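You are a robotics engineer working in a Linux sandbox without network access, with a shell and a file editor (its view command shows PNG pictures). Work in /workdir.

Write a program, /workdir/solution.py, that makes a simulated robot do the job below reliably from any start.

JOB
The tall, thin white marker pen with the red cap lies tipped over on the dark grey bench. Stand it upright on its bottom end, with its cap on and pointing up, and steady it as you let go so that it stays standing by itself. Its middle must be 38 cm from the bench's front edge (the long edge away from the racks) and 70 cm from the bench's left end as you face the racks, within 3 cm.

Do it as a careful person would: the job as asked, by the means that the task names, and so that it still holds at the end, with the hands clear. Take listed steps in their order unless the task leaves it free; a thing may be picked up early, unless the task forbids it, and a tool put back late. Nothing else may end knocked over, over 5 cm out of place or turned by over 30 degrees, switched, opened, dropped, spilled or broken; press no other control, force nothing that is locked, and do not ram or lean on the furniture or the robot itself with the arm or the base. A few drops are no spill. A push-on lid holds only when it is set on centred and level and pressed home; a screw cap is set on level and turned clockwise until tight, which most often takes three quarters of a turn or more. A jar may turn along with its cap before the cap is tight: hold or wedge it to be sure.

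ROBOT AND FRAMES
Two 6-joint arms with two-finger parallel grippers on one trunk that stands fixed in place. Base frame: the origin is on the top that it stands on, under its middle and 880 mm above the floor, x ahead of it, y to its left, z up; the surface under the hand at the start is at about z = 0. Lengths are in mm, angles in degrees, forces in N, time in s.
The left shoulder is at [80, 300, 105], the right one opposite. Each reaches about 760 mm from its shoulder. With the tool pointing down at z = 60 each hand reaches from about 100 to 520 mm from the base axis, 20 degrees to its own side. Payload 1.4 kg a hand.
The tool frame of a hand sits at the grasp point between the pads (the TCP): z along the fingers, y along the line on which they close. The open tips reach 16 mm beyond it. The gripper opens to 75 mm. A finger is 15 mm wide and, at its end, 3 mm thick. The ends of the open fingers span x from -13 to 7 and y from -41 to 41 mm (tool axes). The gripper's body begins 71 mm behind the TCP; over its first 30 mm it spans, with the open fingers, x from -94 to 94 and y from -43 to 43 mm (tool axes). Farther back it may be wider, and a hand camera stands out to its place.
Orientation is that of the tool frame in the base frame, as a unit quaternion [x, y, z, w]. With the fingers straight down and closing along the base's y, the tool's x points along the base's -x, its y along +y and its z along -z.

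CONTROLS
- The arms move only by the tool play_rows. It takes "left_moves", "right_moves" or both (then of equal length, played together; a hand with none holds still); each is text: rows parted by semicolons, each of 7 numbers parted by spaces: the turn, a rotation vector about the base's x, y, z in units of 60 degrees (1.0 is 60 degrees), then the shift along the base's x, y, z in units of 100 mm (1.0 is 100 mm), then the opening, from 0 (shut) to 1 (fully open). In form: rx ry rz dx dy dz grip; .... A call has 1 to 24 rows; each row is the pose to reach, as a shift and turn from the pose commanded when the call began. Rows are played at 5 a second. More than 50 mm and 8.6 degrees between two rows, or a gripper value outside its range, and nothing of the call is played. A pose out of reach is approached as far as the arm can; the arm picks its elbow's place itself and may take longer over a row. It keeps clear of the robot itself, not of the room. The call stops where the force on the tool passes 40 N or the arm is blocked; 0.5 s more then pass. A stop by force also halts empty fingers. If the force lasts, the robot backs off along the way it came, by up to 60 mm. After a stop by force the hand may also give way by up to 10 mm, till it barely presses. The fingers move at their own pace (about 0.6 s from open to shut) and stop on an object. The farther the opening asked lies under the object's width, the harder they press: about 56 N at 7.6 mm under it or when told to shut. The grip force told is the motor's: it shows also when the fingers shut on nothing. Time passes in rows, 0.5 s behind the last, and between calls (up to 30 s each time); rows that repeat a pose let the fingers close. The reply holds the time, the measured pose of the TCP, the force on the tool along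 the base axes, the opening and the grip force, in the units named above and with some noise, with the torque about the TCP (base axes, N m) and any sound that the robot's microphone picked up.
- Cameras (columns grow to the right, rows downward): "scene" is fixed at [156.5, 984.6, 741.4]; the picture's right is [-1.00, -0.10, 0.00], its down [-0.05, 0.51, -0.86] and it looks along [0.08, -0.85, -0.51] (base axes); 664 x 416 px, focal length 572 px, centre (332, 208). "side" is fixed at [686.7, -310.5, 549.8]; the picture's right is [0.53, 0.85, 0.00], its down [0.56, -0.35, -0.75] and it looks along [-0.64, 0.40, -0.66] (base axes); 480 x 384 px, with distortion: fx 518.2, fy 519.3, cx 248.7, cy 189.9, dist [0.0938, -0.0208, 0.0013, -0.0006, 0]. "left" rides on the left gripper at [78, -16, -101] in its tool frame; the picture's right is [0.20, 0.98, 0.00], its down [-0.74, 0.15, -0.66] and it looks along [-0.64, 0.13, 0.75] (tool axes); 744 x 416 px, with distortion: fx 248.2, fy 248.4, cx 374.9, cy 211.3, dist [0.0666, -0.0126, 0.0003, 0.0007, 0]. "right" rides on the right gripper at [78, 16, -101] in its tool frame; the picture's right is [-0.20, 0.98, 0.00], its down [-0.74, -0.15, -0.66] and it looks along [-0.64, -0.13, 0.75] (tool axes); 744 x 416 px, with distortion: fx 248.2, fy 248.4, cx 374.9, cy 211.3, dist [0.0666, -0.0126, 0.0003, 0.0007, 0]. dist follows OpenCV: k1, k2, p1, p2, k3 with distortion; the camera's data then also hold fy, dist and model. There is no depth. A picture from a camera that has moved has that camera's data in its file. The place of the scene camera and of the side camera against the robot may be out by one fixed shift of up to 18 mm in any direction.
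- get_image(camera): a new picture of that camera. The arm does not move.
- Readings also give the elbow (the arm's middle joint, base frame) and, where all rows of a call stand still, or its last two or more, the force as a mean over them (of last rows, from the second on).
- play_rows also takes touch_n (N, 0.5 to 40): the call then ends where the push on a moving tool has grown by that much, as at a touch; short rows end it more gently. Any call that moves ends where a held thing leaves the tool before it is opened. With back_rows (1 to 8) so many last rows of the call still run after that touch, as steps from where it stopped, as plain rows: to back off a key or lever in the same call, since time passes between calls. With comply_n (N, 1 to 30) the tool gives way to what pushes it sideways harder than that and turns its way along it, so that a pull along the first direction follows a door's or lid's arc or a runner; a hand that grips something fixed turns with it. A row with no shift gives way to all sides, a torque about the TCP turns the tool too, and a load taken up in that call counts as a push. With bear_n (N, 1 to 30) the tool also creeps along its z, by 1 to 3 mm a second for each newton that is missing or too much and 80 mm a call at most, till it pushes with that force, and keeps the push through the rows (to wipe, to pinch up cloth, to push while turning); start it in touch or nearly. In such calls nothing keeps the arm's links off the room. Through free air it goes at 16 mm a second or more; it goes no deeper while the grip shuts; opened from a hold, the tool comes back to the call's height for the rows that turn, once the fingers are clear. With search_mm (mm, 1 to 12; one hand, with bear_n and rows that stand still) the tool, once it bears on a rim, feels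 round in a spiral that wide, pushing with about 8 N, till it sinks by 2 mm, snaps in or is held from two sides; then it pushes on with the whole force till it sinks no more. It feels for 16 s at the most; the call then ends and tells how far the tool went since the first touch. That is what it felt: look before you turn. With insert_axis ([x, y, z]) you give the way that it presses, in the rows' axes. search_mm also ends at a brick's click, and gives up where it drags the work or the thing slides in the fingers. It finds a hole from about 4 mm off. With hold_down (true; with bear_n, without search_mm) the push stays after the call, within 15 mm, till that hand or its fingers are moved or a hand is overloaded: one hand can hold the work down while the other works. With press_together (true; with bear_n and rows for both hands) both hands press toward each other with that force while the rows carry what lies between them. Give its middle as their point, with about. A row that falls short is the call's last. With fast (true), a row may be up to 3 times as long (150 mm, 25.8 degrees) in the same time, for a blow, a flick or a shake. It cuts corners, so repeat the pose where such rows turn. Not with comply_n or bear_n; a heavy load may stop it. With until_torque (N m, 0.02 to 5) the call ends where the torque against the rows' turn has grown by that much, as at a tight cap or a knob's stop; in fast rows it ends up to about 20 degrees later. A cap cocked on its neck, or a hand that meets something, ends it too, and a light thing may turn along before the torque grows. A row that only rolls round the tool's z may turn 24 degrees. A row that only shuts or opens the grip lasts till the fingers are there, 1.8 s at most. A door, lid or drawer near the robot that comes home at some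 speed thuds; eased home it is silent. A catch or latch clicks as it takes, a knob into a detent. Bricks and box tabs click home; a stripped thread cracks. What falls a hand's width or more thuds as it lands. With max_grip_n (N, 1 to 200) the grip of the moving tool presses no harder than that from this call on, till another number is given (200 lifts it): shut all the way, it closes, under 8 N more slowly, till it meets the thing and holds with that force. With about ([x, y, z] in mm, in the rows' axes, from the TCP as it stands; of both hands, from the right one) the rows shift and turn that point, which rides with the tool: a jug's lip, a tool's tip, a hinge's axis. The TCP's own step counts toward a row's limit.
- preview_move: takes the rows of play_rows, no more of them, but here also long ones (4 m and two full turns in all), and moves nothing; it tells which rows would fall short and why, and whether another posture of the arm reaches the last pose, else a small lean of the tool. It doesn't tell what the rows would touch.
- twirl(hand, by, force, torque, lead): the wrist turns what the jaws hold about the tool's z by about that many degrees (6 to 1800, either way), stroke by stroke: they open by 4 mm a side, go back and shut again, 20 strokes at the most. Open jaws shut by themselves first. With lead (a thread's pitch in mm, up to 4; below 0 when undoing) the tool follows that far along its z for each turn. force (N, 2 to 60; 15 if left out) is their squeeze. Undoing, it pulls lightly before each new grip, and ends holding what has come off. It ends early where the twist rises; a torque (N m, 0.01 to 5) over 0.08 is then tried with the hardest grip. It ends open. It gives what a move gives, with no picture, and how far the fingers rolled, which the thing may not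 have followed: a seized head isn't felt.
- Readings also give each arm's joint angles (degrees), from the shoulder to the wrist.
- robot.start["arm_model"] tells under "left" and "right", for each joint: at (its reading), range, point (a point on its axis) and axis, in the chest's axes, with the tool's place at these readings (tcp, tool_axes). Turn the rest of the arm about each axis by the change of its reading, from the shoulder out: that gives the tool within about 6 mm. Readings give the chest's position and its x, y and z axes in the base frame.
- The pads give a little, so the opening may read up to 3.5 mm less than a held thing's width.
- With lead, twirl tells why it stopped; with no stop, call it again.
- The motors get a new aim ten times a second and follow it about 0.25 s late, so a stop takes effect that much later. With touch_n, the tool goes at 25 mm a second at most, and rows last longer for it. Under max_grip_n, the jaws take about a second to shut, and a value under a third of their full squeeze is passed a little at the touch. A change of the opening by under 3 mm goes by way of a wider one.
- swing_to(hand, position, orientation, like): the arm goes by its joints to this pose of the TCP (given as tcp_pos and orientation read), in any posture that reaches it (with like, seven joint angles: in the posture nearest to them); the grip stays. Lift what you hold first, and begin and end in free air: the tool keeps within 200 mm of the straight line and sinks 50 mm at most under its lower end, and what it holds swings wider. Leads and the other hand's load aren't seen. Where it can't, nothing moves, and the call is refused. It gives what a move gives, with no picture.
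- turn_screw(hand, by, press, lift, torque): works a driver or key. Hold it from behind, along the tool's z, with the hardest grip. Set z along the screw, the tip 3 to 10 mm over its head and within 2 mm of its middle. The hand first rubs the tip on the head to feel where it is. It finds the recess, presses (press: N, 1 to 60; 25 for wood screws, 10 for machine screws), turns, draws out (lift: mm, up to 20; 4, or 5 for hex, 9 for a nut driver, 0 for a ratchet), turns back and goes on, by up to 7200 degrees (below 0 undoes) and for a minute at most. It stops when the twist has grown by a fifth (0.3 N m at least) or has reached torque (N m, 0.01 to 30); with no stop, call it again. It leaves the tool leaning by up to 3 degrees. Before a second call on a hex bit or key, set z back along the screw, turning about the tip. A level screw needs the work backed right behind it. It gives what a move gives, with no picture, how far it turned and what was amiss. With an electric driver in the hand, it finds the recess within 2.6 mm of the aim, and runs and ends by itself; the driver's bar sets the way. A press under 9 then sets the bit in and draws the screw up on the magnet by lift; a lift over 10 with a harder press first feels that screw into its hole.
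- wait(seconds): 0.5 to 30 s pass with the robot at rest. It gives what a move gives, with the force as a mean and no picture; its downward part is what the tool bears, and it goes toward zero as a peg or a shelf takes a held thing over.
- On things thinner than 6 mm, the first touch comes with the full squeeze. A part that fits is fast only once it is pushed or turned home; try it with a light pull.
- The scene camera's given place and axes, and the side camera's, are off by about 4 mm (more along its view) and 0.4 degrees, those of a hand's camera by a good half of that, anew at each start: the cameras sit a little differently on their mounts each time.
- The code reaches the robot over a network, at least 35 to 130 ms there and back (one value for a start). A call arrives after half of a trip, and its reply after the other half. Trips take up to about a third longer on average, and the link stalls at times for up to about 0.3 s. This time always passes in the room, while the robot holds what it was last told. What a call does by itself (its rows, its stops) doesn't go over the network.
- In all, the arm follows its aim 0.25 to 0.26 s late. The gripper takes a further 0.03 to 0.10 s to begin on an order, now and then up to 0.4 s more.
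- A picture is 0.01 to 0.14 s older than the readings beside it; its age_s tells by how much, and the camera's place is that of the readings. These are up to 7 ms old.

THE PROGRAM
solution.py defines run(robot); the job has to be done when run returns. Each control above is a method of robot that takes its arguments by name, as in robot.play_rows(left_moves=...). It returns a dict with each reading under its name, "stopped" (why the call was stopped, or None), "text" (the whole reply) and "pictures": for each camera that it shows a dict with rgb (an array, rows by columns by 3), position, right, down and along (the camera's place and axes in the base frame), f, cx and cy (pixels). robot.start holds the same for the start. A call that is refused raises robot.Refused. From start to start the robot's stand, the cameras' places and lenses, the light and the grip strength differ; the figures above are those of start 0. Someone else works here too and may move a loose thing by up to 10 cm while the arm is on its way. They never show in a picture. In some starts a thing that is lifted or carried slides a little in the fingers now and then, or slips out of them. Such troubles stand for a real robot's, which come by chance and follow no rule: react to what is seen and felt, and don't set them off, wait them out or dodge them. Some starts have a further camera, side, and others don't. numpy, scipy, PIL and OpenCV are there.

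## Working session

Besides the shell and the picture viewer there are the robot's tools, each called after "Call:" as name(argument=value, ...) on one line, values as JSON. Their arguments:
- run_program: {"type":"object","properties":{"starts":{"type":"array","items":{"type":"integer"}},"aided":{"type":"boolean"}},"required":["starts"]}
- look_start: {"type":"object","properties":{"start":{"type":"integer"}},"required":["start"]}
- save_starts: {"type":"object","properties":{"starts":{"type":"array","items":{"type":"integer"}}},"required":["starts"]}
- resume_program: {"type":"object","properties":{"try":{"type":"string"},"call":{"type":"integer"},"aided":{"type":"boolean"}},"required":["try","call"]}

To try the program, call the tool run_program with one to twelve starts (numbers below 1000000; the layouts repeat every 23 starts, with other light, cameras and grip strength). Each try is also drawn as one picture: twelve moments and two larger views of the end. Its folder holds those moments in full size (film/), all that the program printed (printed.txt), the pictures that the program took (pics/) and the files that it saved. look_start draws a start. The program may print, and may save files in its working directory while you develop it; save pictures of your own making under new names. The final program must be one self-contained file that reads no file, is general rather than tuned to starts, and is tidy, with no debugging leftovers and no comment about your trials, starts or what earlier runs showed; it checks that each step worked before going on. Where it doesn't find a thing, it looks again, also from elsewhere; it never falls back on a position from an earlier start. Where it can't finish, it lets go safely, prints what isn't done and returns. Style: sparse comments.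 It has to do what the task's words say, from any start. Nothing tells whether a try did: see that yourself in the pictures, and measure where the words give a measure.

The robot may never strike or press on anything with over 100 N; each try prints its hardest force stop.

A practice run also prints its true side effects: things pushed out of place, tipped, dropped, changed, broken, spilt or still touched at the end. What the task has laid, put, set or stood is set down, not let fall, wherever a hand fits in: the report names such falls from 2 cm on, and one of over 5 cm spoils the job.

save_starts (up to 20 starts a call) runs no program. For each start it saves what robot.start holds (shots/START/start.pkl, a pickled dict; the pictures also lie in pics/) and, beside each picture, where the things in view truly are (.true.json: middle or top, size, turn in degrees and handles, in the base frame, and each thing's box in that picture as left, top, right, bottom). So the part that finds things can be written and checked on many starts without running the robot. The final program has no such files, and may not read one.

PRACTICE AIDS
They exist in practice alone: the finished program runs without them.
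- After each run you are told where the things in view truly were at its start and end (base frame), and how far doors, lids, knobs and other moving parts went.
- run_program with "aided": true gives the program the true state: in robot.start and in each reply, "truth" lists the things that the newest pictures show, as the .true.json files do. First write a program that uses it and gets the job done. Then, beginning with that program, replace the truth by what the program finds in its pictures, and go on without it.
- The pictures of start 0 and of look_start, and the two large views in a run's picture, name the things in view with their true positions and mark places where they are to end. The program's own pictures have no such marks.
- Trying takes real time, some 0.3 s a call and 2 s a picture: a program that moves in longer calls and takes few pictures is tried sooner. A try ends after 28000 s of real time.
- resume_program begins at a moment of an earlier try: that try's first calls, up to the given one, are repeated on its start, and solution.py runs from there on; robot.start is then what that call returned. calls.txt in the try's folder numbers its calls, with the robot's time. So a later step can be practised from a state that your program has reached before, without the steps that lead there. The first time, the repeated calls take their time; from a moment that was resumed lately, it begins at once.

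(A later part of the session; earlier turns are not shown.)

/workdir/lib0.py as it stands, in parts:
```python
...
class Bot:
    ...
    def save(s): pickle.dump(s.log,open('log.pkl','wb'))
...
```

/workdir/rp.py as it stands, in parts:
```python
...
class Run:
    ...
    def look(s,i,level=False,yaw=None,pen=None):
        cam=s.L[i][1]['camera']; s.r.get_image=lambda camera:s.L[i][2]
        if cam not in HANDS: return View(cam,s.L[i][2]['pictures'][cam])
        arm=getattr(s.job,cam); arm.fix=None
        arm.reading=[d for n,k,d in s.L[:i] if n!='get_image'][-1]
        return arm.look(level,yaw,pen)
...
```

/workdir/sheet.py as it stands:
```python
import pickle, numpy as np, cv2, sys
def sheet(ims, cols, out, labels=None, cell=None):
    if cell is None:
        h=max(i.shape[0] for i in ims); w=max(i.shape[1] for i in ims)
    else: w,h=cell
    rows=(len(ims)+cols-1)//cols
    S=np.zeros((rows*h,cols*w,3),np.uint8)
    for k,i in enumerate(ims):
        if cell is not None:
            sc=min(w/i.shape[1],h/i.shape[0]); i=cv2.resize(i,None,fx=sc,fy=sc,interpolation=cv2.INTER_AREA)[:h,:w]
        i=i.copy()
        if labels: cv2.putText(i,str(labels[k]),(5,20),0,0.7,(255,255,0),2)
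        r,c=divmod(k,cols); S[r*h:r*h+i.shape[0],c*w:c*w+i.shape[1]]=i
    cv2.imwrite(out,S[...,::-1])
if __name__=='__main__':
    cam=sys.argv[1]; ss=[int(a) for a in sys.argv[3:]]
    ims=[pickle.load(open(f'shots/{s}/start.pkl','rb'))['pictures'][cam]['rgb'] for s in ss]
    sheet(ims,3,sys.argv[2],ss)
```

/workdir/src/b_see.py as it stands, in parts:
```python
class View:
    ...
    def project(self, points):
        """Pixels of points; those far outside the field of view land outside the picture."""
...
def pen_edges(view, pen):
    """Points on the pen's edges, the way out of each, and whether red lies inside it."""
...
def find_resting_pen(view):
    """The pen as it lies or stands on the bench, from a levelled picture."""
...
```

```bash
cd /workdir; cat src/c_arm.py src/d_job.py
```

```text
class Arm:
    """One arm with its camera. Moves are reckoned from the measured pose, which takes out sag."""

    JOINTS = [0, 1, 3, 4, 5, 6]

    def __init__(self, robot, name, room):
        self.robot, self.name, self.room = robot, name, room
        self.reading = robot.start
        self.opening = IDLE_OPENING
        self.azimuth = self.fix = self.held = None
        model, chest = robot.start["arm_model"][name], np.array(robot.start["chest position"])
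        self.zero = np.radians(model["at"])[self.JOINTS]
        self.limits = np.radians(model["range"])[self.JOINTS]
        self.pivots = np.array(model["point"])[self.JOINTS] + chest
        self.hinges = unit(model["axis"])[self.JOINTS]
        self.tool = np.array(model["tcp"]) + chest, orthonormal(np.transpose(model["tool_axes"]))
        self.base = self.pivots[0] * [1, 1, 0]

    @property
    def place(self):
        return np.array(self.reading[f"{self.name}_tcp_pos"], float)

    @property
    def axes(self):
        return Rotation.from_quat(self.reading[f"{self.name}_orientation"]).as_matrix()

    @property
    def joints(self):
        return np.radians(self.reading[f"{self.name}_joint angles"])[self.JOINTS]

    @property
    def width(self):
        return self.reading[f"{self.name}_width"]

    def bearing(self, point):
        return heading(point - self.base)

    def forward(self, joints):
        """The tool's place and axes, and each joint's pivot and hinge."""
        axes, shift, pivots, hinges = np.eye(3), np.zeros(3), [], []
        turns = turn(self.hinges * (joints - self.zero)[:, None])
        for pivot, hinge, step in zip(self.pivots, self.hinges, turns):
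            pivots.append(axes @ pivot + shift)
            hinges.append(axes @ hinge)
            axes = axes @ step
            shift = pivots[-1] - axes @ pivot
        return axes @ self.tool[0] + shift, axes @ self.tool[1], np.array(pivots), np.array(hinges)

    def solve(self, place, axes, margin=1.0):
        """Joint angles for a pose, `margin` degrees inside their limits, or None."""
        joints = self.zero.copy()
        for _ in range(60):
            at, turned, pivots, hinges = self.forward(joints)
            error = np.r_[place - at, 200 * turn_between(turned, axes)]
            if np.abs(error).max() < 0.1:
                joints = wrap(joints, 2 * np.pi)
                spare = np.minimum(joints - self.limits[:, 0], self.limits[:, 1] - joints)
                spare[2] -= np.radians(3 * margin)
                return joints if np.degrees(spare.min()) > margin else None
            slope = np.vstack([np.cross(hinges, at - pivots).T, 200 * hinges.T])
            step = np.linalg.solve(slope.T @ slope + 25 * np.eye(6), slope.T @ error)
            joints += step * min(1, 0.4 / np.abs(step).max())
        return None

    def follow(self, poses, **options):
        self.azimuth = self.fix = None
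        place, axes = self.place, self.axes
        for first in range(0, len(poses), 24):
            part = poses[first:first + 24]
            rows = [np.r_[np.degrees(turn_between(axes, a)) / 60, (p - place) / 100,
                          self.opening / FULL_OPENING] for p, a in part]
            text = "; ".join(" ".join(f"{value:.4f}" for value in row) for row in rows)
            self.reading = self.robot.play_rows(**{f"{self.name}_moves": text}, **options)
            if self.reading["stopped"]:
                raise Trouble(self.reading["stopped"])
            place, axes = part[-1]
            if distance_between((place, axes), (self.place, self.axes)) > 40:
                raise Trouble(f"the {self.name} hand fell short of its way")
        if self.held and not self.holds_pen():
            raise Trouble("the pen slipped out of the fingers")

    def line(self, place, axes, stride=15.0):
        self.follow(divide(lambda s: (self.place + s * (place - self.place),
                                      turn(s * turn_between(self.axes, axes)) @ self.axes), stride))

    def shift(self, by):
        self.line(self.place + by, self.axes)

    def route(self, place, axes):
        """The way to a pose by evenly turning joints, as a function of its share."""
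        start, end = self.joints, self.solve(place, axes)
        if end is None:
            raise Trouble(f"the {self.name} hand can't reach where it has to go")
        return lambda s: self.forward(start + s * (end - start))[:2]

    def swing(self, place, axes):
        self.follow(divide(self.route(place, axes), 32.0))

    def carry(self, place, axes):
        """Swing with the held pen's lowest point kept just over the bench."""
        route = self.route(place, axes)

        def low_route(share):
            at, turned = route(share)
            return at + min(1, 5 * share) * lift_needed(self.held, at, turned) * UP, turned

        self.follow(divide(low_route, 18.0))

    def feel_down(self, depth):
        """Sink in small steps until the tool stalls, then take back most of the push."""
        step, heights = 1.5, [self.place[2]]
        while not any(len(heights) > count and heights[-1 - count] - heights[-1] < least
                      for count, least in ((3, 1.6), (6, 4.8))):
            if len(heights) * step > depth + 10:
                raise Trouble("the bench was not felt where it was expected")
            self.shift(-step * UP)
            heights.append(self.place[2])
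        self.shift(2 * step * UP)

    def set_opening(self, opening):
        self.opening = opening
        self.follow([(self.place, self.axes)] * 3, max_grip_n=GRIP_FORCE)

    def holds_pen(self):
        return self.opening == 0 and abs(self.width - 2 * BARREL_RADIUS) < 5

    def look(self, level=False, yaw=None, pen=None):
        """A picture, corrected by the last levelling as long as the arm hasn't moved since."""
        view = View(self.name, self.robot.get_image(camera=self.name)["pictures"][self.name])
        if level:
            normals, middles, lengths = straight_lines(view, pen)
            fix = best_square(normals @ self.room, middles @ self.room, lengths, yaw)
            self.fix = self.room @ fix @ self.room.T
        if self.fix is not None:
            # The error of the readings lies mostly in the wrist, so it shifts the camera too.
            pivots, hinges = (part[3:] for part in self.forward(self.joints)[2:])
            errors = np.linalg.lstsq(hinges.T, turn_between(np.eye(3), self.fix), rcond=0.2)[0]
            view.place = view.place + errors @ np.cross(hinges, view.place - pivots)
            view.axes = self.fix @ view.axes
        return view

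    def park(self, azimuth):
        """Draw the hand in, high over the bench, with its camera looking out."""
        if azimuth != self.azimuth:
            self.swing(self.base + 200 * level_direction(azimuth) + 230 * UP, tool_axes(azimuth, 71))
            self.azimuth = azimuth

    def survey(self, azimuth, yaw=None):
        self.park(azimuth)
        return self.look(self.fix is None, yaw)


def distance_between(pose, other):
    """The shift between two poses, or their turn counted at the length of a hand."""
    return max(np.linalg.norm(other[0] - pose[0]),
               260 * np.linalg.norm(turn_between(pose[1], other[1])))


def divide(path, stride):
    """Poses along a path, at most `stride` apart, with the last one repeated to settle."""
    count = 1
    while True:
        poses = [path(share) for share in np.linspace(0, 1, count + 1)]
        largest = max(map(distance_between, poses, poses[1:]))
        if largest <= stride:
            return poses[1:] + poses[-1:]
        count = int(count * largest / stride) + 1


def in_base_frame(held, place, axes):
    return Pen(place + axes @ held.foot, axes @ held.axis)


def lift_needed(held, place, axes):
    """How far the held pen's lowest point is under the carrying height at this pose."""
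    pen = in_base_frame(held, place, axes)
    lowest = min(pen.foot[2], pen.at(PEN_LENGTH)[2]) - BARREL_RADIUS * np.hypot(*pen.axis[:2])
    return CARRY_HEIGHT - lowest


@dataclass
class Grasp:
    """A pinch at a height on the pen, leaning toward the camera's end of it."""

    arm: Arm
    height: float
    lean: float = 0.0
    way: int = 1  # 1: the camera is on the foot's side, -1: on the cap's

    def pose(self, pen, stand_off=0.0):
        to_hand = -level_direction(self.arm.bearing(pen.foot)) if pen.stands else UP
        along = self.way * pen.axis
        across = unit(np.cross(to_hand, along))
        to_hand = np.cross(along, across)
        axes = turn(np.radians(self.lean) * across) @ np.column_stack([-along, across, -to_hand])
        depth = 2.0 if pen.stands else 7.5 + 0.15 * self.lean
        return pen.at(self.height) + (depth + stand_off) * to_hand, axes

    def above(self, pen, stand_off):
        """Off the pen, with less lean, since a leaning wrist nears its limit as it rises."""
        return replace(self, lean=max(0.0, self.lean - 0.17 * stand_off)).pose(pen, stand_off)

    def viewpoints(self, pen):
        """A far and a near pose from which the hand's camera sees the pen's length."""
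        if pen.stands:
            return self.pose(pen, 85), self.pose(pen, 45)
        return (replace(self, height=PEN_LENGTH / 2 - 15 * self.way, lean=0).pose(pen, 80),
                replace(self, height=min(self.height, 76)).above(pen, 32))

    def in_reach(self, pen, margin):
        return all(self.arm.solve(*pose, margin) is not None
                   for pose in (self.pose(pen), *self.viewpoints(pen)))


class Job:
    def __init__(self, robot):
        self.robot = robot
        self.fixed_cameras = [name for name in robot.start["pictures"] if name not in HANDS]
        self.room = self.room_axes()
        self.left, self.right = (Arm(robot, name, self.room) for name in HANDS)
        self.stations = {"left": -30.0, "right": 45.0}
        self.goal = self.yaw_error = None

    def room_axes(self):
        """The directions of the room's lines, which the bench's edges follow."""
        try:
            lines = [straight_lines(View(name, self.robot.start["pictures"][name]))
                     for name in self.fixed_cameras]
            return best_square(*map(np.concatenate, zip(*lines)), tilts=False).T
        except Trouble:
            return np.eye(3)

    def find_goal(self):
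        self.right.park(self.stations["right"])
        views, yaws = [], []
        for azimuth in (-85, 100, 125, 80, 140, -70):
            try:
                views.append(self.left.survey(azimuth))
                yaws.append(heading(self.left.fix[:, 0]))
                if len(views) >= 3:
                    corner = bench_corner(views, self.room)
                    break
            except Trouble as trouble:
                print(f"Looking again: {trouble}.")
        else:
            raise Trouble("the bench's front edge and left end were not found")
        self.goal = corner + self.room @ [FROM_FRONT, -FROM_LEFT, 0]
        self.yaw_error = float(np.median(yaws))
        self.stations["left"] = self.left.bearing(self.goal) + 18

    def watch(self):
        return self.left.survey(self.stations["left"], self.yaw_error)

    def locate(self):
        looks = [self.watch, partial(self.right.survey, self.stations["right"])]
        looks += [partial(self.left.survey, azimuth, self.yaw_error) for azimuth in (-55, -85, 15)]
        looks += [partial(self.right.survey, 80)]
        looks += [lambda name=name: View(name, self.robot.get_image(camera=name)["pictures"][name])
                  for name in self.fixed_cameras]
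        for look in looks * 2:
            try:
                pen = find_resting_pen(look())
            except Trouble as trouble:
                print(f"Looking again: {trouble}.")
                continue
            if pen:
                return pen
        raise Trouble("the pen is not to be seen")

    def off_goal(self, pen):
        return float(np.linalg.norm((pen.middle - self.goal)[:2]))

    def cap_grasp(self, pen, margin, least_lean=11):
        """The grasp that keeps the hand's camera well over the bench once the pen is upright."""
        leans = (20, 40, 60) if pen.stands else range(20, least_lean - 1, -3)
        grasps = (Grasp(self.right, CAP_START + 15, lean) for lean in leans)
        return next((grasp for grasp in grasps if grasp.in_reach(pen, margin)), None)

    def pick(self, pen, choose):
        """Approach under the hand's own camera and pinch the pen; `choose` gives the grasp."""
        grasp = choose(pen)
        arm = grasp.arm
        other = self.left if arm is self.right else self.right
        other.park(self.stations[other.name])
        if arm is self.left or np.linalg.norm((other.place - pen.at(grasp.height))[:2]) < 200:
            other.park(ASIDE[other.name])
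        arm.opening = 46.0
        far = True
        for _ in range(6):
            arm.swing(*grasp.viewpoints(pen)[0 if far else 1])
            seen = find_pen(arm.look(), UP if pen.stands else None)
            if not seen or seen.stands != pen.stands or abs(seen.middle[2] - pen.middle[2]) > 30:
                raise Trouble("the pen is no longer in front of the hand")
            change = np.linalg.norm(seen.at(grasp.height) - pen.at(grasp.height))
            settled = not far and change < 10 and angle_between(seen.axis, pen.axis) < 8
            pen, far, grasp = seen, change > 40, choose(seen)
            if not grasp:
                raise Trouble("the pen has moved out of this grasp's reach")
            if settled:
                break
        else:
            raise Trouble("the pen does not keep still")

        place, axes = grasp.pose(pen)
        if pen.stands:
            arm.line(place, axes, 8.0)
        else:
            arm.line(*grasp.above(pen, 22))
            arm.line(place + 5 * UP, axes, 8.0)
            arm.feel_down(18)
        if np.linalg.norm(arm.place - place) > 12:
            raise Trouble("the fingers did not get round the pen")
        arm.set_opening(0)
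        if not arm.holds_pen():
            raise Trouble("the fingers closed without the pen")
        # Closing centres the pen between the pads.
        arm.held = Pen((pen.foot - arm.place) @ arm.axes * [1, 0, 1],
                       unit(pen.axis @ arm.axes * [1, 0, 1]))
        ease = 0.0 if pen.stands else np.radians(min(grasp.lean, 4))
        arm.line(arm.place + 22 * UP, turn(-ease * axes[:, 1]) @ arm.axes, 8.0)

    def spots(self):
        """Ways for the pen to lie near the goal so that its cap is easy to take."""
        bearing = self.right.bearing(self.goal)
        middle = self.right.base + 350 * level_direction(bearing) + BARREL_RADIUS * UP
        axes = (level_direction(bearing + by) for by in (-60, 60, -80, 80, -35, 35, 0))
        pens = (Pen(middle - axis * PEN_LENGTH / 2, axis) for axis in axes)
        return [pen for pen in pens if self.cap_grasp(pen, 8, 17)]

    def lay_down(self, arm):
        """Put the held pen on one of those spots."""
        held = arm.held
        way = -np.sign(held.axis[0])
        own = np.column_stack([held.axis, [0, way, 0], np.cross(held.axis, [0, way, 0])])
        for spot in self.spots():
            axes = np.column_stack([spot.axis, np.cross(UP, spot.axis), UP]) @ own.T
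            place = spot.foot - axes @ held.foot
            if arm.solve(place + CARRY_HEIGHT * UP, axes) is not None:
                arm.carry(place + CARRY_HEIGHT * UP, axes)
                arm.line(place + 10 * UP, axes, 8.0)
                break
        arm.feel_down(150)

    def move_into_reach(self, pen):
        spots = [] if pen.stands else self.spots()
        for arm, way in product((self.right, self.left), (1, -1)):
            grasp = Grasp(arm, PEN_LENGTH / 2, way=way)
            if grasp.in_reach(pen, 3) and any(grasp.in_reach(spot, 5) for spot in spots):
                self.pick(pen, lambda seen: grasp if grasp.in_reach(seen, 1) else None)
                self.lay_down(arm)
                return self.withdraw(arm)
        raise Trouble("the pen is out of both hands' reach")

    def turn_upright(self):
        arm = self.right
        pitch = np.degrees(np.arctan2(-arm.held.axis[2], -arm.held.axis[0]))
        axes = tool_axes(arm.bearing(self.goal), pitch)
        arm.carry(self.goal + CARRY_HEIGHT * UP - axes @ arm.held.foot, axes)

    def held_pen(self):
        """The pen in the right hand: the left camera gives one plane of its axis, the pads another."""
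        arm, view = self.right, self.watch()
        expected = in_base_frame(arm.held, arm.place, arm.axes)
        pen = find_pen(view, UP) or find_pen(self.watch(), expected.axis)
        if not pen or not pen.stands or np.linalg.norm(pen.middle - expected.middle) > 70:
            raise Trouble("the pen is not seen in the hand")
        try:
            arm.look(level=True, pen=expected)
            closing = arm.fix @ arm.axes[:, 1]
        except Trouble:
            closing = arm.axes[:, 1]
        axis = unit(np.cross(view.plane_of(pen), closing))
        axis *= np.sign(axis[2])
        return Pen(pen.middle - axis * PEN_LENGTH / 2, axis)

    def straighten(self, pen, shift):
        """Turn the held pen upright about its foot and shift it."""
        arm = self.right
        fix = turn(unit(np.cross(pen.axis, UP)) * np.radians(pen.tilt))
        place = arm.place + shift + np.linalg.norm(arm.held.foot) * (UP - pen.axis)
        axes = fix @ arm.axes
        if (place + axes @ HAND_CAMERA)[2] < 32 or arm.solve(place, axes) is None:
            raise Trouble("the pen has shifted too far in the fingers")
        arm.line(place, axes, 10.0)

    def set_down(self):
        hover = self.goal + 10 * UP
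        for _ in range(6):
            pen = self.held_pen()
            if pen.tilt < 1.5 and np.linalg.norm(pen.foot - hover) < 6:
                break
            self.straighten(pen, hover - pen.foot)
        for highest in (7, 14, 14):
            self.right.feel_down(35)
            pen = self.held_pen()
            for _ in range(3):
                if pen.tilt > 1.5:
                    self.straighten(pen, np.zeros(3))
                    pen = self.held_pen()
            if pen.tilt < 3 and pen.foot[2] < highest:
                return
        raise Trouble("the pen would not come to stand straight")

    def withdraw(self, arm):
        """Let go little by little, so that the fingers still steady the pen, and draw back."""
        arm.held = None
        if arm.holds_pen():
            for gap in (4, 8, 14):
                arm.set_opening(2 * BARREL_RADIUS + gap)
        arm.set_opening(56.0)
        if arm.width < 40:
            raise Trouble("the fingers do not open")
        if arm.place[2] < 190:
            arm.shift(-55 * arm.axes[:, 2] + 15 * UP)
        arm.opening = IDLE_OPENING
        arm.park(self.stations[arm.name])

    def attempt(self, pen, directly):
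        if self.cap_grasp(pen, 5) and (directly or pen.stands):
            self.pick(pen, lambda seen: self.cap_grasp(seen, 3.5, 5))
            self.turn_upright()
            self.set_down()
            self.withdraw(self.right)
        else:
            self.move_into_reach(pen)

    def make_safe(self):
        for arm in (self.right, self.left):
            if arm.held and arm.holds_pen():
                with suppress(Trouble, self.robot.Refused):
                    self.lay_down(arm)
            if arm.azimuth is None:
                with suppress(Trouble, self.robot.Refused):
                    self.withdraw(arm)

    def work(self):
        self.find_goal()
        failures = 0
        for attempts_left in range(14, -1, -1):
            pen = self.locate()
            if pen.tilt < 5 and self.off_goal(pen) < 15:
                self.left.park(ASIDE["left"])
                print(f"The pen stands upright, about {self.off_goal(pen):.0f} mm from its place.")
                return
            if attempts_left:
                try:
                    self.attempt(pen, directly=failures % 3 != 2)
                    failures = 0
                except (Trouble, self.robot.Refused) as trouble:
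                    print(f"Trying again: {trouble}.")
                    failures += 1
                    self.make_safe()
        raise Trouble("no attempt left the pen standing in its place")


def run(robot):
    try:
        Job(robot).work()
    except (Trouble, robot.Refused) as trouble:
        print(f"Not done, the pen does not stand in its place: {trouble}.")
```

```bash
cd /workdir; cat src/z_log.py src/z_scatter.py rp.py ed.py; ls runs
```

```text
import pickle, traceback, functools
np.set_printoptions(precision=1, suppress=True, linewidth=200)
LOG = []; NOTES = []
def note(*a): NOTES.append(' '.join(str(x) for x in a))
class Tap:
    def __init__(s, r): s._r = r; s.start = r.start; s.Refused = r.Refused; LOG.append(('start', {}, r.start))
    def __getattr__(s, n):
        def call(**k):
            out = getattr(s._r, n)(**k)
            if out.get('truth') or n != 'play_rows' or True: LOG.append((n, k, out))
            return out
        return call
def true_pen():
    for n, k, d in LOG[::-1]:
        if n == 'get_image' and d.get('truth'):
            T = {t['name']: t for t in d['truth']}
            if 'marker pen' in T and 'marker cap' in T:
                a, b = np.array(T['marker pen']['centre']), np.array(T['marker cap']['centre']); ax = unit(b - a)
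                return f"TRUE foot {a-61*ax} ax {ax*57.3} tilt {T['marker pen']['tilt']} low {T['marker pen']['foot_top_z'][0]}"
            return 'TRUE ?'
    return ''
def trace(cls, name, show):
    f = getattr(cls, name)
    @functools.wraps(f)
    def g(self, *a, **k):
        try: out = f(self, *a, **k)
        except Trouble as t: note(len(LOG) - 1, name, 'TROUBLE', t); raise
        note(len(LOG) - 1, name, show(self, out, *a)); return out
    setattr(cls, name, g)
P = lambda p: f"foot {p.foot} ax {p.axis*57.3} m {p.match:.2f}"
trace(Job, 'find_goal', lambda s, o: f"{s.goal} yaw {s.yaw_error:.1f}")
trace(Job, 'locate', lambda s, o: P(o) + ' ' + true_pen())
trace(Job, 'held_pen', lambda s, o: P(o) + f" tilt {o.tilt:.1f} fix {s.right.fix is not None} " + true_pen())
trace(Job, 'pick', lambda s, o, *a: [(P(x.held), x.width) for x in (s.left, s.right) if x.held])
trace(Job, 'move_into_reach', lambda s, o, *a: '')
trace(Job, 'turn_upright', lambda s, o, *a: s.right.place)
trace(Job, 'straighten', lambda s, o, *a: s.right.place)
_fd = Arm.feel_down
def fd(self, depth):
    n = len(LOG); z0 = self.place[2]
    try: _fd(self, depth)
    finally: note(len(LOG) - 1, 'feel', round(z0, 1), np.diff([z0] + [d[self.name + '_tcp_pos'][2] for _, _, d in LOG[n:]]))
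Arm.feel_down = fd
_fp = find_pen
def find_pen(view, axis=None):
    p = _fp(view, axis)
    if view.name == 'right' or p is None and axis is not None: note(len(LOG) - 1, '  see', view.name, p and P(p))
    return p
_run = run
def run(robot):
    try: _run(Tap(robot))
    except Exception: traceback.print_exc(); print(traceback.format_exc())
    finally:
        open('notes.txt', 'w').write('\n'.join(NOTES) + '\n'); pickle.dump(LOG, open('log.pkl', 'wb'))
_so = Arm.set_opening
def so(self, opening):
    _so(self, opening)
    if opening == 0 and DEBUG_HAND:
        p = _fp(self.look(), None) 
        if p:
            f, a = (p.foot - self.place) @ self.axes, p.axis @ self.axes; t = (-3 - f[0]) / a[0]
            note(len(LOG) - 1, 'in hand h %.1f y %.1f depth %.1f' % (t, *(f + t * a)[1:]), self.width)
        else: note(len(LOG) - 1, 'in hand not found')
Arm.set_opening = so
DEBUG_HAND = True

def scatter(robot):
    job = Job(robot); rng = np.random.default_rng(int(abs(robot.start['right_joint angles'][1] * 1000 + robot.start['pictures']['scene']['f'] * 77)))
    job.work(); job.find_goal = lambda: None
    for k in range(ROUNDS):
        try:
            pen = job.locate(); arm = job.right
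            job.pick(pen, lambda seen: job.cap_grasp(seen, 3.5, 5))
            off = np.r_[rng.uniform(-60, 30, 2), 0]; way = rng.uniform(-180, 180); mode = 'stand' if rng.random() < 0.2 else 'drop'
            note('SCATTER', mode, off, round(way))
            if mode == 'stand':
                goal = job.goal; job.goal = goal + off
                try: job.set_down()
                finally: job.goal = goal
                job.withdraw(arm)
            else:
                R = turn(np.radians(13) * np.cross(UP, level_direction(way)))
                arm.line(arm.place + off, R @ arm.axes); arm.held = None; arm.set_opening(70); robot.wait(seconds=1.5); job.withdraw(arm)
        except Trouble as t:
            note('SCATTER TROUBLE', t); job.make_safe()
        job.work()
ROUNDS = 5; DEBUG_HAND = False
def _run(robot):
    try: scatter(robot)
    except Trouble as t: print('NOT DONE', t)
from final import *
import pickle,time,json,sys,glob
from sheet import sheet
np.set_printoptions(precision=2,suppress=True,linewidth=200)
class Fake:
    def __init__(s,start): s.start=start
class Run:
        s.L=pickle.load(open(path+'/log.pkl','rb')); s.r=Fake(s.L[0][2]); s.job=Job(s.r)
    def pics(s,cam=None): return [i for i,(n,k,d) in enumerate(s.L) if n=='get_image' and cam in (None,k['camera'])]
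    def look(s,i,level=False,yaw=None,pen=None):
        cam=s.L[i][1]['camera']; s.r.get_image=lambda camera:s.L[i][2]
        if cam not in HANDS: return View(cam,s.L[i][2]['pictures'][cam])
        arm=getattr(s.job,cam); arm.fix=None
        arm.reading=[d for n,k,d in s.L[:i] if n!='get_image'][-1]
        return arm.look(level,yaw,pen)
    def truth(s,i):
        T={t['name']:t for t in s.L[i][2].get('truth',[])}
        if 'marker pen' in T and 'marker cap' in T:
            a,b=np.array(T['marker pen']['centre']),np.array(T['marker cap']['centre']); ax=unit(b-a); return Pen(a-61*ax,ax)
def draw(v,pen,size=220):
    pts=v.project(pen_edges(v,pen)[0]); c=(pts.min(0)+pts.max(0))/2; h=max(np.ptp(pts,axis=0))/2*1.2; k=size/2/h
    M=np.array([[k,0,size/2-k*c[0]],[0,k,size/2-k*c[1]]]); im=cv2.warpAffine(v.rgb,M,(size,size),flags=cv2.INTER_CUBIC).clip(0,255).astype(np.uint8)
    for p in pts@M[:,:2].T+M[:,2]: cv2.circle(im,tuple((p*16).astype(int)),12,(0,255,0),-1,cv2.LINE_AA,4)
    return im
def sub(f,*pairs):
    s=open(f).read()
    for a,b in zip(pairs[::2],pairs[1::2]):
        assert s.count(a)==1,(f,a,s.count(a)); s=s.replace(a,b)
    open(f,'w').write(s)
002_start1
004_start0
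005_start0
006_start0
006_start1
006_start2
007_start2
008_start0
008_start1
008_start2
009_start10
009_start11
009_start12
009_start13
009_start14
009_start3
009_start4
009_start5
009_start6
009_start7
009_start8
009_start9
010_start3
010_start6
010_start7
010_start9
011_start15
011_start24
011_start26
```

```bash
cd /workdir; cat runs/011_start15/printed.txt; cat runs/011_start15/notes.txt | head -80
```

```text
The pen stands upright, about 6 mm from its place.
The pen stands upright, about 8 mm from its place.
The pen stands upright, about 7 mm from its place.
The pen stands upright, about 9 mm from its place.
The pen stands upright, about 7 mm from its place.
The pen stands upright, about 8 mm from its place.
8 find_goal [224.5  71.2   0. ] yaw -4.4
10   see left None
10 locate foot [196.6 -38.7   8.9] ax [57.3 -0.2 -0. ] m 0.99 TRUE foot [220. -41.   9.] ax [57.3  0.   0. ] tilt 90 low -2.0
12   see right foot [222.9 -22.9   8.2] ax [57.1 -0.5  5.2] m 1.00
14   see right foot [219.  -27.4   1.8] ax [57.1 -0.2  5.2] m 1.00
28 feel 28.6 [-0.9 -1.6 -1.  -1.4 -1.6 -1.  -2.4 -1.  -0.7 -0.4 -0.1  0.4]
30 pick [('foot [94.2 -0.  42.1] ax [-53.5   0.  -20.5] m 0.00', 17.2)]
32 turn_upright [223.2  66.6 133.1]
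34 held_pen foot [206.9  63.4  11.3] ax [ 1.8  6.2 56.9] m 0.00 tilt 6.5 fix True TRUE foot [233.6  54.1   1.3] ax [ 2.2  5.6 57. ] tilt 6 low 0.0
35 straighten [236.8  61.  132.4]
37 held_pen foot [221.8  70.3  10.7] ax [-0.   1.2 57.3] m 0.00 tilt 1.2 fix True TRUE foot [250.  61.   0.] ax [ 0.   0.  57.3] tilt 0 low 0.0
41 feel 132.4 [-0.1 -0.1 -0.2  0.9]
43 held_pen foot [224.   75.1  11. ] ax [-0.4 -0.4 57.3] m 0.00 tilt 0.6 fix True TRUE foot [252.   65.2   0. ] ax [ 0.  -1.1 57.3] tilt 1 low 0.0
47 feel 132.9 [-0.5  0.  -0.1  0.5]
49 held_pen foot [224.7  76.5  11. ] ax [-0.4 -0.6 57.3] m 0.00 tilt 0.7 fix True TRUE foot [252.   66.2   0. ] ax [ 0.  -1.1 57.3] tilt 1 low 0.0
56 locate foot [229.5  68.8   0. ] ax [ 0.1  0.1 57.3] m 0.92 TRUE foot [253.  66.   0.] ax [ 0.   0.  57.3] tilt 0 low 0.0
59 locate foot [231.6  67.1   0. ] ax [ 0.   0.  57.3] m 0.92 TRUE foot [253.  66.   0.] ax [ 0.   0.  57.3] tilt 0 low 0.0
62   see right foot [246.3  81.4  31. ] ax [-1.7 -4.6 57.1] m 0.85
62 pick TROUBLE the pen is no longer in front of the hand
SCATTER TROUBLE the pen is no longer in front of the hand
67 locate foot [231.   66.8   0. ] ax [ 0.   0.  57.3] m 0.93 TRUE foot [253.  66.   0.] ax [ 0.   0.  57.3] tilt 0 low 0.0
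70 locate foot [230.5  68.2   0. ] ax [ 0.1  0.  57.3] m 0.90 TRUE foot [253.  66.   0.] ax [ 0.   0.  57.3] tilt 0 low 0.0
73   see right foot [246.1  81.5  31. ] ax [-1.9 -4.9 57.1] m 0.87
73 pick TROUBLE the pen is no longer in front of the hand
SCATTER TROUBLE the pen is no longer in front of the hand
78 locate foot [231.2  68.3   0. ] ax [-0.  -0.  57.3] m 0.90 TRUE foot [253.  66.   0.] ax [ 0.   0.  57.3] tilt 0 low 0.0
81 locate foot [230.4  67.6   0. ] ax [-0.  -0.  57.3] m 0.90 TRUE foot [253.  66.   0.] ax [ 0.   0.  57.3] tilt 0 low 0.0
84   see right foot [247.1  80.5  31.3] ax [-1.5 -4.3 57.1] m 0.84
84 pick TROUBLE the pen is no longer in front of the hand
SCATTER TROUBLE the pen is no longer in front of the hand
89 locate foot [233.1  67.3   0. ] ax [-0.1 -0.1 57.3] m 0.91 TRUE foot [253.  66.   0.] ax [ 0.   0.  57.3] tilt 0 low 0.0
92 locate foot [231.6  68.8   0. ] ax [-0.  -0.  57.3] m 0.93 TRUE foot [253.  66.   0.] ax [ 0.   0.  57.3] tilt 0 low 0.0
95   see right foot [245.9  80.9  31. ] ax [-1.4 -4.2 57.1] m 0.82
95 pick TROUBLE the pen is no longer in front of the hand
SCATTER TROUBLE the pen is no longer in front of the hand
100 locate foot [230.9  67.5   0. ] ax [ 0.1  0.  57.3] m 0.92 TRUE foot [253.  66.   0.] ax [ 0.   0.  57.3] tilt 0 low 0.0
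103 locate foot [231.7  67.3   0. ] ax [ 0.   0.  57.3] m 0.93 TRUE foot [253.  66.   0.] ax [ 0.   0.  57.3] tilt 0 low 0.0
106   see right foot [246.   81.   30.9] ax [-1.6 -4.4 57.1] m 0.82
106 pick TROUBLE the pen is no longer in front of the hand
SCATTER TROUBLE the pen is no longer in front of the hand
111 locate foot [231.7  68.9   0. ] ax [-0.  -0.  57.3] m 0.92 TRUE foot [253.  66.   0.] ax [ 0.   0.  57.3] tilt 0 low 0.0
```

```bash
cd /workdir; for d in runs/008_* runs/009_* runs/010_* runs/011_*; do echo $d $(grep -A3 turn_upright $d/notes.txt | grep held_pen | head -1 | sed 's/ m 0.00//'); done; sed -n 1,200p runs/011_start24/notes.txt | awk '$1>=160 && $1<=200'
```

```text
runs/008_start0 31 held_pen foot [286.2 17.5 30.6] ax [ 1.1 0.5 57.3] tilt 1.2 fix True TRUE foot [289.8 6.8 27. ] ax [ 1.1 1.1 57.3] tilt 1 low 27.0
runs/008_start1 31 held_pen foot [261.6 104.9 25. ] ax [ 2.6 0.4 57.2] tilt 2.6 fix True TRUE foot [247.5 106. 23.1] ax [ 3.3 0. 57.2] tilt 3 low 23.0
runs/008_start2 34 held_pen foot [248.5 44. 16.4] ax [-1.7 5.8 57. ] tilt 6.1 fix True TRUE foot [254.3 46.2 11.3] ax [-2.2 5.5 57. ] tilt 6 low 10.0
runs/009_start10 30 held_pen foot [254. 54.6 20.8] ax [-1.7 5. 57.1] tilt 5.3 fix True TRUE foot [255.2 48.3 14.2] ax [-1.1 4.4 57.1] tilt 4 low 14.0
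runs/009_start11 35 held_pen foot [234.9 97.6 16. ] ax [ 0. 6.7 56.9] tilt 6.7 fix True TRUE foot [244. 91.9 13.4] ax [ 0. 6.7 56.9] tilt 6 low 12.0
runs/009_start12 31 held_pen foot [273.6 57.2 22.6] ax [ 0.8 0.6 57.3] tilt 1.0 fix True TRUE foot [254.8 58. 22. ] ax [ 1.1 0. 57.3] tilt 1 low 22.0
runs/009_start13 34 held_pen foot [253.2 61. 27. ] ax [ 1.7 1.5 57.3] tilt 2.3 fix True TRUE foot [247.7 56. 21. ] ax [ 2.2 0. 57.3] tilt 2 low 21.0
runs/009_start14 31 held_pen foot [252.9 43.2 13.8] ax [ 0.4 4.3 57.1] tilt 4.3 fix True TRUE foot [255.8 46.5 8.1] ax [ 1.1 3.3 57.2] tilt 4 low 8.0
runs/009_start3 49 held_pen foot [256.2 9.6 19.7] ax [ 3.3 1. 57.2] tilt 3.5 fix True TRUE foot [268.5 1.8 16.1] ax [ 3.3 1.1 57.2] tilt 4 low 15.0
runs/009_start4 32 held_pen foot [264.2 117.9 37.1] ax [-3.2 1.3 57.2] tilt 3.4 fix True TRUE foot [254.5 110.8 35.1] ax [-3.3 1.1 57.2] tilt 3 low 34.0
runs/009_start5 32 held_pen foot [248.4 52.7 22.6] ax [-0.9 3.4 57.2] tilt 3.5 fix True TRUE foot [250.2 48.5 21.1] ax [-1.1 3.3 57.2] tilt 3 low 21.0
runs/009_start6 36 held_pen TROUBLE the pen is not seen in the hand
runs/009_start7
runs/009_start8 33 held_pen foot [258.1 47.3 4.3] ax [ 0.1 6.1 57. ] tilt 6.1 fix True TRUE foot [260. 41.2 0.3] ax [ 0. 5.5 57. ] tilt 6 low 0.0
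runs/009_start9 51 held_pen foot [257.3 97.2 13. ] ax [ 2.3 3.5 57.1] tilt 4.2 fix True TRUE foot [253.5 93.7 10.1] ax [ 3.3 2.2 57.2] tilt 4 low 10.0
runs/010_start3 30 held_pen foot [264.4 11.8 16. ] ax [ 3.1 -0.6 57.2] tilt 3.2 fix True TRUE foot [275.5 6.2 13.1] ax [ 3.3 -1.1 57.2] tilt 3 low 13.0
runs/010_start6 94 held_pen foot [314.2 1.3 2.9] ax [ 6.3 1.5 56.9] tilt 6.5 fix True TRUE foot [302. -1.2 2.4] ax [ 6.6 1.1 56.9] tilt 7 low 1.0
runs/010_start7 31 held_pen foot [260.5 97.8 6.9] ax [ 1.3 4.9 57.1] tilt 5.1 fix True TRUE foot [257.7 96.5 3.1] ax [ 2.2 3.3 57.2] tilt 5 low 2.0
runs/010_start9 54 held_pen foot [257.9 98.1 10.5] ax [ 2.5 3.5 57.1] tilt 4.4 fix True TRUE foot [252.5 94.7 9.1] ax [ 3.3 2.2 57.2] tilt 4 low 8.0
runs/011_start15 34 held_pen foot [206.9 63.4 11.3] ax [ 1.8 6.2 56.9] tilt 6.5 fix True TRUE foot [233.6 54.1 1.3] ax [ 2.2 5.6 57. ] tilt 6 low 0.0
runs/011_start24 29 held_pen foot [266.9 104.2 22.8] ax [ 2.4 0.1 57.2] tilt 2.4 fix True TRUE foot [247.5 107.2 24.1] ax [ 3.3 -1.1 57.2] tilt 3 low 24.0
runs/011_start26 29 held_pen foot [268.4 18.7 21.7] ax [ 3.8 0.2 57.2] tilt 3.8 fix True TRUE foot [275.3 14.2 17.2] ax [ 4.4 -1.1 57.1] tilt 4 low 16.0
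161 pick [('foot [103.    0.   35.6] ax [-54.   -0.  -19.2] m 0.00', 16.9)]
169   see left None
169 locate foot [247.  192.4   8.9] ax [  0.2 -57.3  -0. ] m 0.76 TRUE foot [229.  68.   9.] ax [ 0.  57.3  0. ] tilt 90 low -2.0
172 pick TROUBLE the pen has moved out of this grasp's reach
172 move_into_reach TROUBLE the pen has moved out of this grasp's reach
176   see left None
178   see right foot [244.   75.7   2. ] ax [-0.2 57.3  0.9] m 0.99
178   see right foot [272.  154.6 -61. ] ax [-23.    2.6  52.4] m 0.82
178 locate foot [241.   68.7   8.9] ax [ 0.2 57.3 -0. ] m 0.97 TRUE foot [229.  68.   9.] ax [ 0.  57.3  0. ] tilt 90 low -2.0
190 feel 20.0 [-1.7 -0.2 -0.2 -0.1  0.3]
192 pick [('foot [-68.   0.  10.] ax [57.3  0.   0.3] m 0.00', 16.9)]
```

```bash
cd /workdir; cat runs/011_start26/printed.txt; cat > t12.py <<'E'
from rp import *
R=Run('runs/011_start26')
for i,(n,k,d) in enumerate(R.L):
    if n=='play_rows' and 'left_moves' in k:
        prev=[x for nn,kk,x in R.L[:i] if nn!='get_image'][-1]
        last=np.array(k['left_moves'].split(';')[-1].split(),float)
        want=np.array(prev['left_tcp_pos'])+100*last[3:6]
        err=np.array(d['left_tcp_pos'])-want
        if np.linalg.norm(err)>10: print(i,want,err,d['right_tcp_pos'],d['left_joint angles'],d['text'][:400])
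E
python t12.py
```

```text
The pen stands upright, about 5 mm from its place.
Trying again: stopped in row 4 (right hand): the held thing left the tool; the commanded pose is now the measured one.
Looking again: the left hand fell short of its way.
The pen stands upright, about 6 mm from its place.
Trying again: stopped in row 9 (right hand): the held thing left the tool; the commanded pose is now the measured one.
The pen stands upright, about 6 mm from its place.
The pen stands upright, about 6 mm from its place.
The pen stands upright, about 6 mm from its place.
The pen stands upright, about 4 mm from its place.
85 [227.8  191.15 230.44] [23.6  54.55  1.36] [257.8, 72.6, 71.9] [15.6, -18.2, 0.0, 94.2, 84.6, 89.7, -0.2] time: 122.3
left_tcp_pos: [251.4, 245.7, 231.8]
left_orientation: [0.136, 0.976, -0.025, 0.166]
left_wrist_force: [-1.6, 1.0, -1.7]
left_wrist_torque: [0.03, -0.05, 0.03]
left_width: 3.3
left_grasp_force: 0.1
left_joint angles: [15.6, -18.2, 0.0, 94.2, 84.6, 89.7, -0.2]
left_elbow: [0.1, 317.0, 355.2]
left hand out of reach, approached as far as the arm can: row 5 (row 5: the arm would meet the ot
```

```bash
cd /workdir; cat > t12.py <<'E'
from rp import *
R=Run(sys.argv[1])
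for i in range(int(sys.argv[2]),int(sys.argv[3])):
    n,k,d=R.L[i]
    if n=='get_image': print(i,n,k); continue
    h='left' if 'left_moves' in k else 'right'
    rows=k.get(h+'_moves','').split(';')
    print(i,n,h,len(rows),rows[-1],d[h+'_tcp_pos'],d[h+'_width'],d[h+'_joint angles'],d['stopped'],[l for l in d['text'].split('\n') if 'reach' in l or 'sound' in l or 'heard' in l])
E
python t12.py runs/011_start26 74 100; awk '$1>=60 && $1<=100' runs/011_start26/notes.txt
```

```text
74 play_rows right 3  -0.0101 -0.0055 -0.0090 -0.0919 0.2703 -0.0851 0.6133 [260.3, 73.8, 43.7] 46.2 [67.8, 49.6, 0.0, 54.0, 81.3, 94.8, -43.6] None []
75 play_rows right 4  -0.0575 -0.0193 -0.0067 -0.0157 -0.0147 -0.1614 0.6133 [259.2, 71.3, 26.5] 46.2 [68.5, 52.8, 0.0, 52.9, 82.0, 96.8, -42.3] None []
76 play_rows right 2  0.0000 0.0000 0.0000 0.0000 0.0000 -0.0150 0.6133 [258.4, 70.3, 24.6] 46.2 [68.5, 52.8, 0.0, 53.6, 81.6, 96.8, -42.3] None []
77 play_rows right 2  0.0000 0.0000 0.0000 0.0000 0.0000 -0.0150 0.6133 [258.2, 70.7, 24.2] 46.2 [68.5, 52.8, 0.0, 53.6, 81.6, 96.8, -42.2] None []
78 play_rows right 2  0.0000 0.0000 0.0000 0.0000 0.0000 -0.0150 0.6133 [259.2, 70.1, 23.4] 46.1 [68.5, 52.7, 0.0, 54.0, 81.2, 97.1, -42.2] None []
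79 play_rows right 2  0.0000 0.0000 0.0000 0.0000 0.0000 -0.0150 0.6133 [258.7, 70.4, 23.2] 46.1 [68.6, 52.7, 0.0, 54.0, 81.2, 97.1, -42.2] None []
80 play_rows right 2  0.0000 0.0000 0.0000 0.0000 0.0000 0.0300 0.6133 [259.0, 70.2, 23.7] 46.2 [68.6, 52.7, 0.0, 53.9, 81.2, 97.1, -42.2] None []
81 play_rows right 3  0.0000 0.0000 0.0000 0.0000 0.0000 0.0000 0.0000 [259.0, 71.1, 23.8] 17.4 [68.6, 53.1, 0.0, 53.3, 81.6, 97.1, -42.1] None []
82 play_rows right 4  0.0621 0.0242 -0.0000 0.0000 0.0000 0.2200 0.0000 [258.5, 71.2, 45.2] 0.1 [67.8, 48.9, 0.0, 54.8, 81.2, 94.8, -43.0] stopped in row 4 (right hand): the held thing left the tool; the commanded pose is now the measured one []
83 play_rows right 3  0.0000 0.0000 0.0000 0.0000 0.0000 0.0000 0.7467 [258.6, 71.1, 45.2] 55.7 [67.8, 48.9, 0.0, 54.8, 81.2, 94.8, -43.0] None []
84 play_rows right 6  0.0000 0.0000 0.0000 -0.0248 0.0609 0.6961 0.7467 [257.8, 72.5, 71.8] 55.7 [68.0, 49.5, 0.0, 47.7, 87.5, 94.8, -43.0] None ['right hand out of reach, approached as far as the arm can: row 3 (row 3: joint 4 at its end (1 is at the shoulder); short by 15.0 mm and 0.0 degrees)']
85 play_rows left 8  0.0011 0.0044 -0.7924 -0.2360 -1.6095 -0.0046 0.0533 [251.4, 245.7, 231.8] 3.3 [15.6, -18.2, 0.0, 94.2, 84.6, 89.7, -0.2] None ['left hand out of reach, approached as far as the arm can: row 5 (row 5: the arm would meet the other arm; short by 12.0 mm and 3.0 degrees)']
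86 play_rows right 13  0.4448 -0.0882 -1.0833 -0.5648 -2.3107 1.5819 0.7467 [200.9, -159.4, 229.5] 55.7 [45.3, -17.8, 0.0, 94.5, 84.7, 90.5, 0.2] None []
87 get_image {'camera': 'right'}
88 play_rows left 4  0.0055 0.0037 -0.2846 -0.2370 -0.5455 -0.0186 0.0533 [226.5, 192.0, 229.1] 3.3 [33.2, -18.1, 0.0, 94.8, 84.5, 90.2, 0.0] None []
89 play_rows left 8  -0.0036 -0.0030 0.8010 0.2659 1.5976 0.0090 0.0533 [253.4, 351.9, 231.2] 3.3 [-15.0, -17.7, 0.0, 94.1, 84.6, 90.0, -0.5] None []
90 play_rows right 11  -0.3133 0.0885 1.0115 0.7614 1.7537 -1.3310 0.6133 [276.7, 16.9, 99.0] 46.2 [60.1, 32.3, 0.0, 68.8, 78.7, 89.6, -45.6] None []
91 get_image {'camera': 'right'}
92 play_rows right 3  -0.1106 -0.0403 0.0923 -0.1125 0.2534 -0.4757 0.6133 [264.4, 41.4, 49.2] 46.2 [65.5, 41.6, 0.0, 66.6, 76.8, 94.3, -45.9] None []
93 get_image {'camera': 'right'}
94 play_rows right 4  -0.0016 -0.0125 -0.0106 -0.0945 0.2938 -0.0537 0.6133 [255.3, 71.7, 43.5] 46.2 [68.2, 48.5, 0.0, 55.8, 80.5, 94.7, -42.6] None []
95 play_rows right 4  -0.0625 -0.0210 -0.0031 -0.0040 -0.0080 -0.1610 0.6133 [254.7, 71.9, 28.3] 46.2 [69.1, 52.5, 0.0, 53.2, 82.0, 97.0, -41.3] None []
96 play_rows right 2  0.0000 0.0000 0.0000 0.0000 0.0000 -0.0150 0.6133 [254.5, 70.3, 26.1] 46.2 [69.0, 52.5, 0.0, 53.9, 81.7, 97.0, -41.3] None []
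97 play_rows right 2  0.0000 0.0000 0.0000 0.0000 0.0000 -0.0150 0.6133 [254.7, 70.8, 25.0] 46.2 [69.0, 52.6, 0.0, 53.8, 81.6, 97.0, -41.3] None []
98 play_rows right 2  0.0000 0.0000 0.0000 0.0000 0.0000 -0.0150 0.6133 [254.6, 70.4, 23.5] 46.2 [69.0, 52.6, 0.0, 54.2, 81.3, 97.1, -41.3] None []
99 play_rows right 2  0.0000 0.0000 0.0000 0.0000 0.0000 -0.0150 0.6133 [254.6, 70.5, 23.2] 46.2 [69.1, 52.6, 0.0, 54.2, 81.3, 97.1, -41.3] None []
60 pick [('foot [98.4  0.  39.4] ax [-53.7  -0.  -20.1] m 0.00', 17.3)]
68   see left None
68 locate foot [288.6 -35.6   8.9] ax [-16.8  54.8  -0. ] m 0.96 TRUE foot [292.5 -37.4   9. ] ax [-16.5  54.9   0. ] tilt 90 low -4.0
71   see right foot [296.2 -25.3   8.4] ax [-21.1  53.2   2. ] m 1.00
73   see right foot [297.3 -26.7  12.4] ax [-20.8  53.4   0.6] m 1.00
80 feel 26.5 [-1.9 -0.4 -0.8 -0.2  0.5]
82 pick TROUBLE stopped in row 4 (right hand): the held thing left the tool; the commanded pose is now the measured one
87   see right foot [293.4 -33.3   6.7] ax [-17.   54.7   1.1] m 0.99
87   see right None
87 locate foot [291.9 -34.4   8.9] ax [-16.2  55.   -0. ] m 0.98 TRUE foot [289.5 -38.4   9. ] ax [-16.5  54.9   0. ] tilt 90 low -2.0
91   see right foot [292.5 -27.3   8.1] ax [-20.7  53.4   2. ] m 1.00
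93   see right foot [292.7 -28.5  12.6] ax [-20.3  53.6   0.3] m 1.00
```

```bash
cd /workdir; cat > t13.py <<'E'
from rp import *
R=Run('runs/011_start24')
v=R.look(169,True)
p=find_resting_pen(v); print(p)
im=v.rgb.clip(0,255).astype(np.uint8).copy()
for q in v.project(pen_edges(v,p)[0]): cv2.circle(im,tuple((q*16).astype(int)),12,(0,255,0),-1,cv2.LINE_AA,4)
from PIL import Image
Image.fromarray(im).resize((1488,832)).save('dev/a.png')
E
python t13.py
```

```text
Pen(foot=array([246.88, 192.34,   8.9 ]), axis=array([ 0., -1., -0.]), match=np.float64(0.7577920316863573))
```

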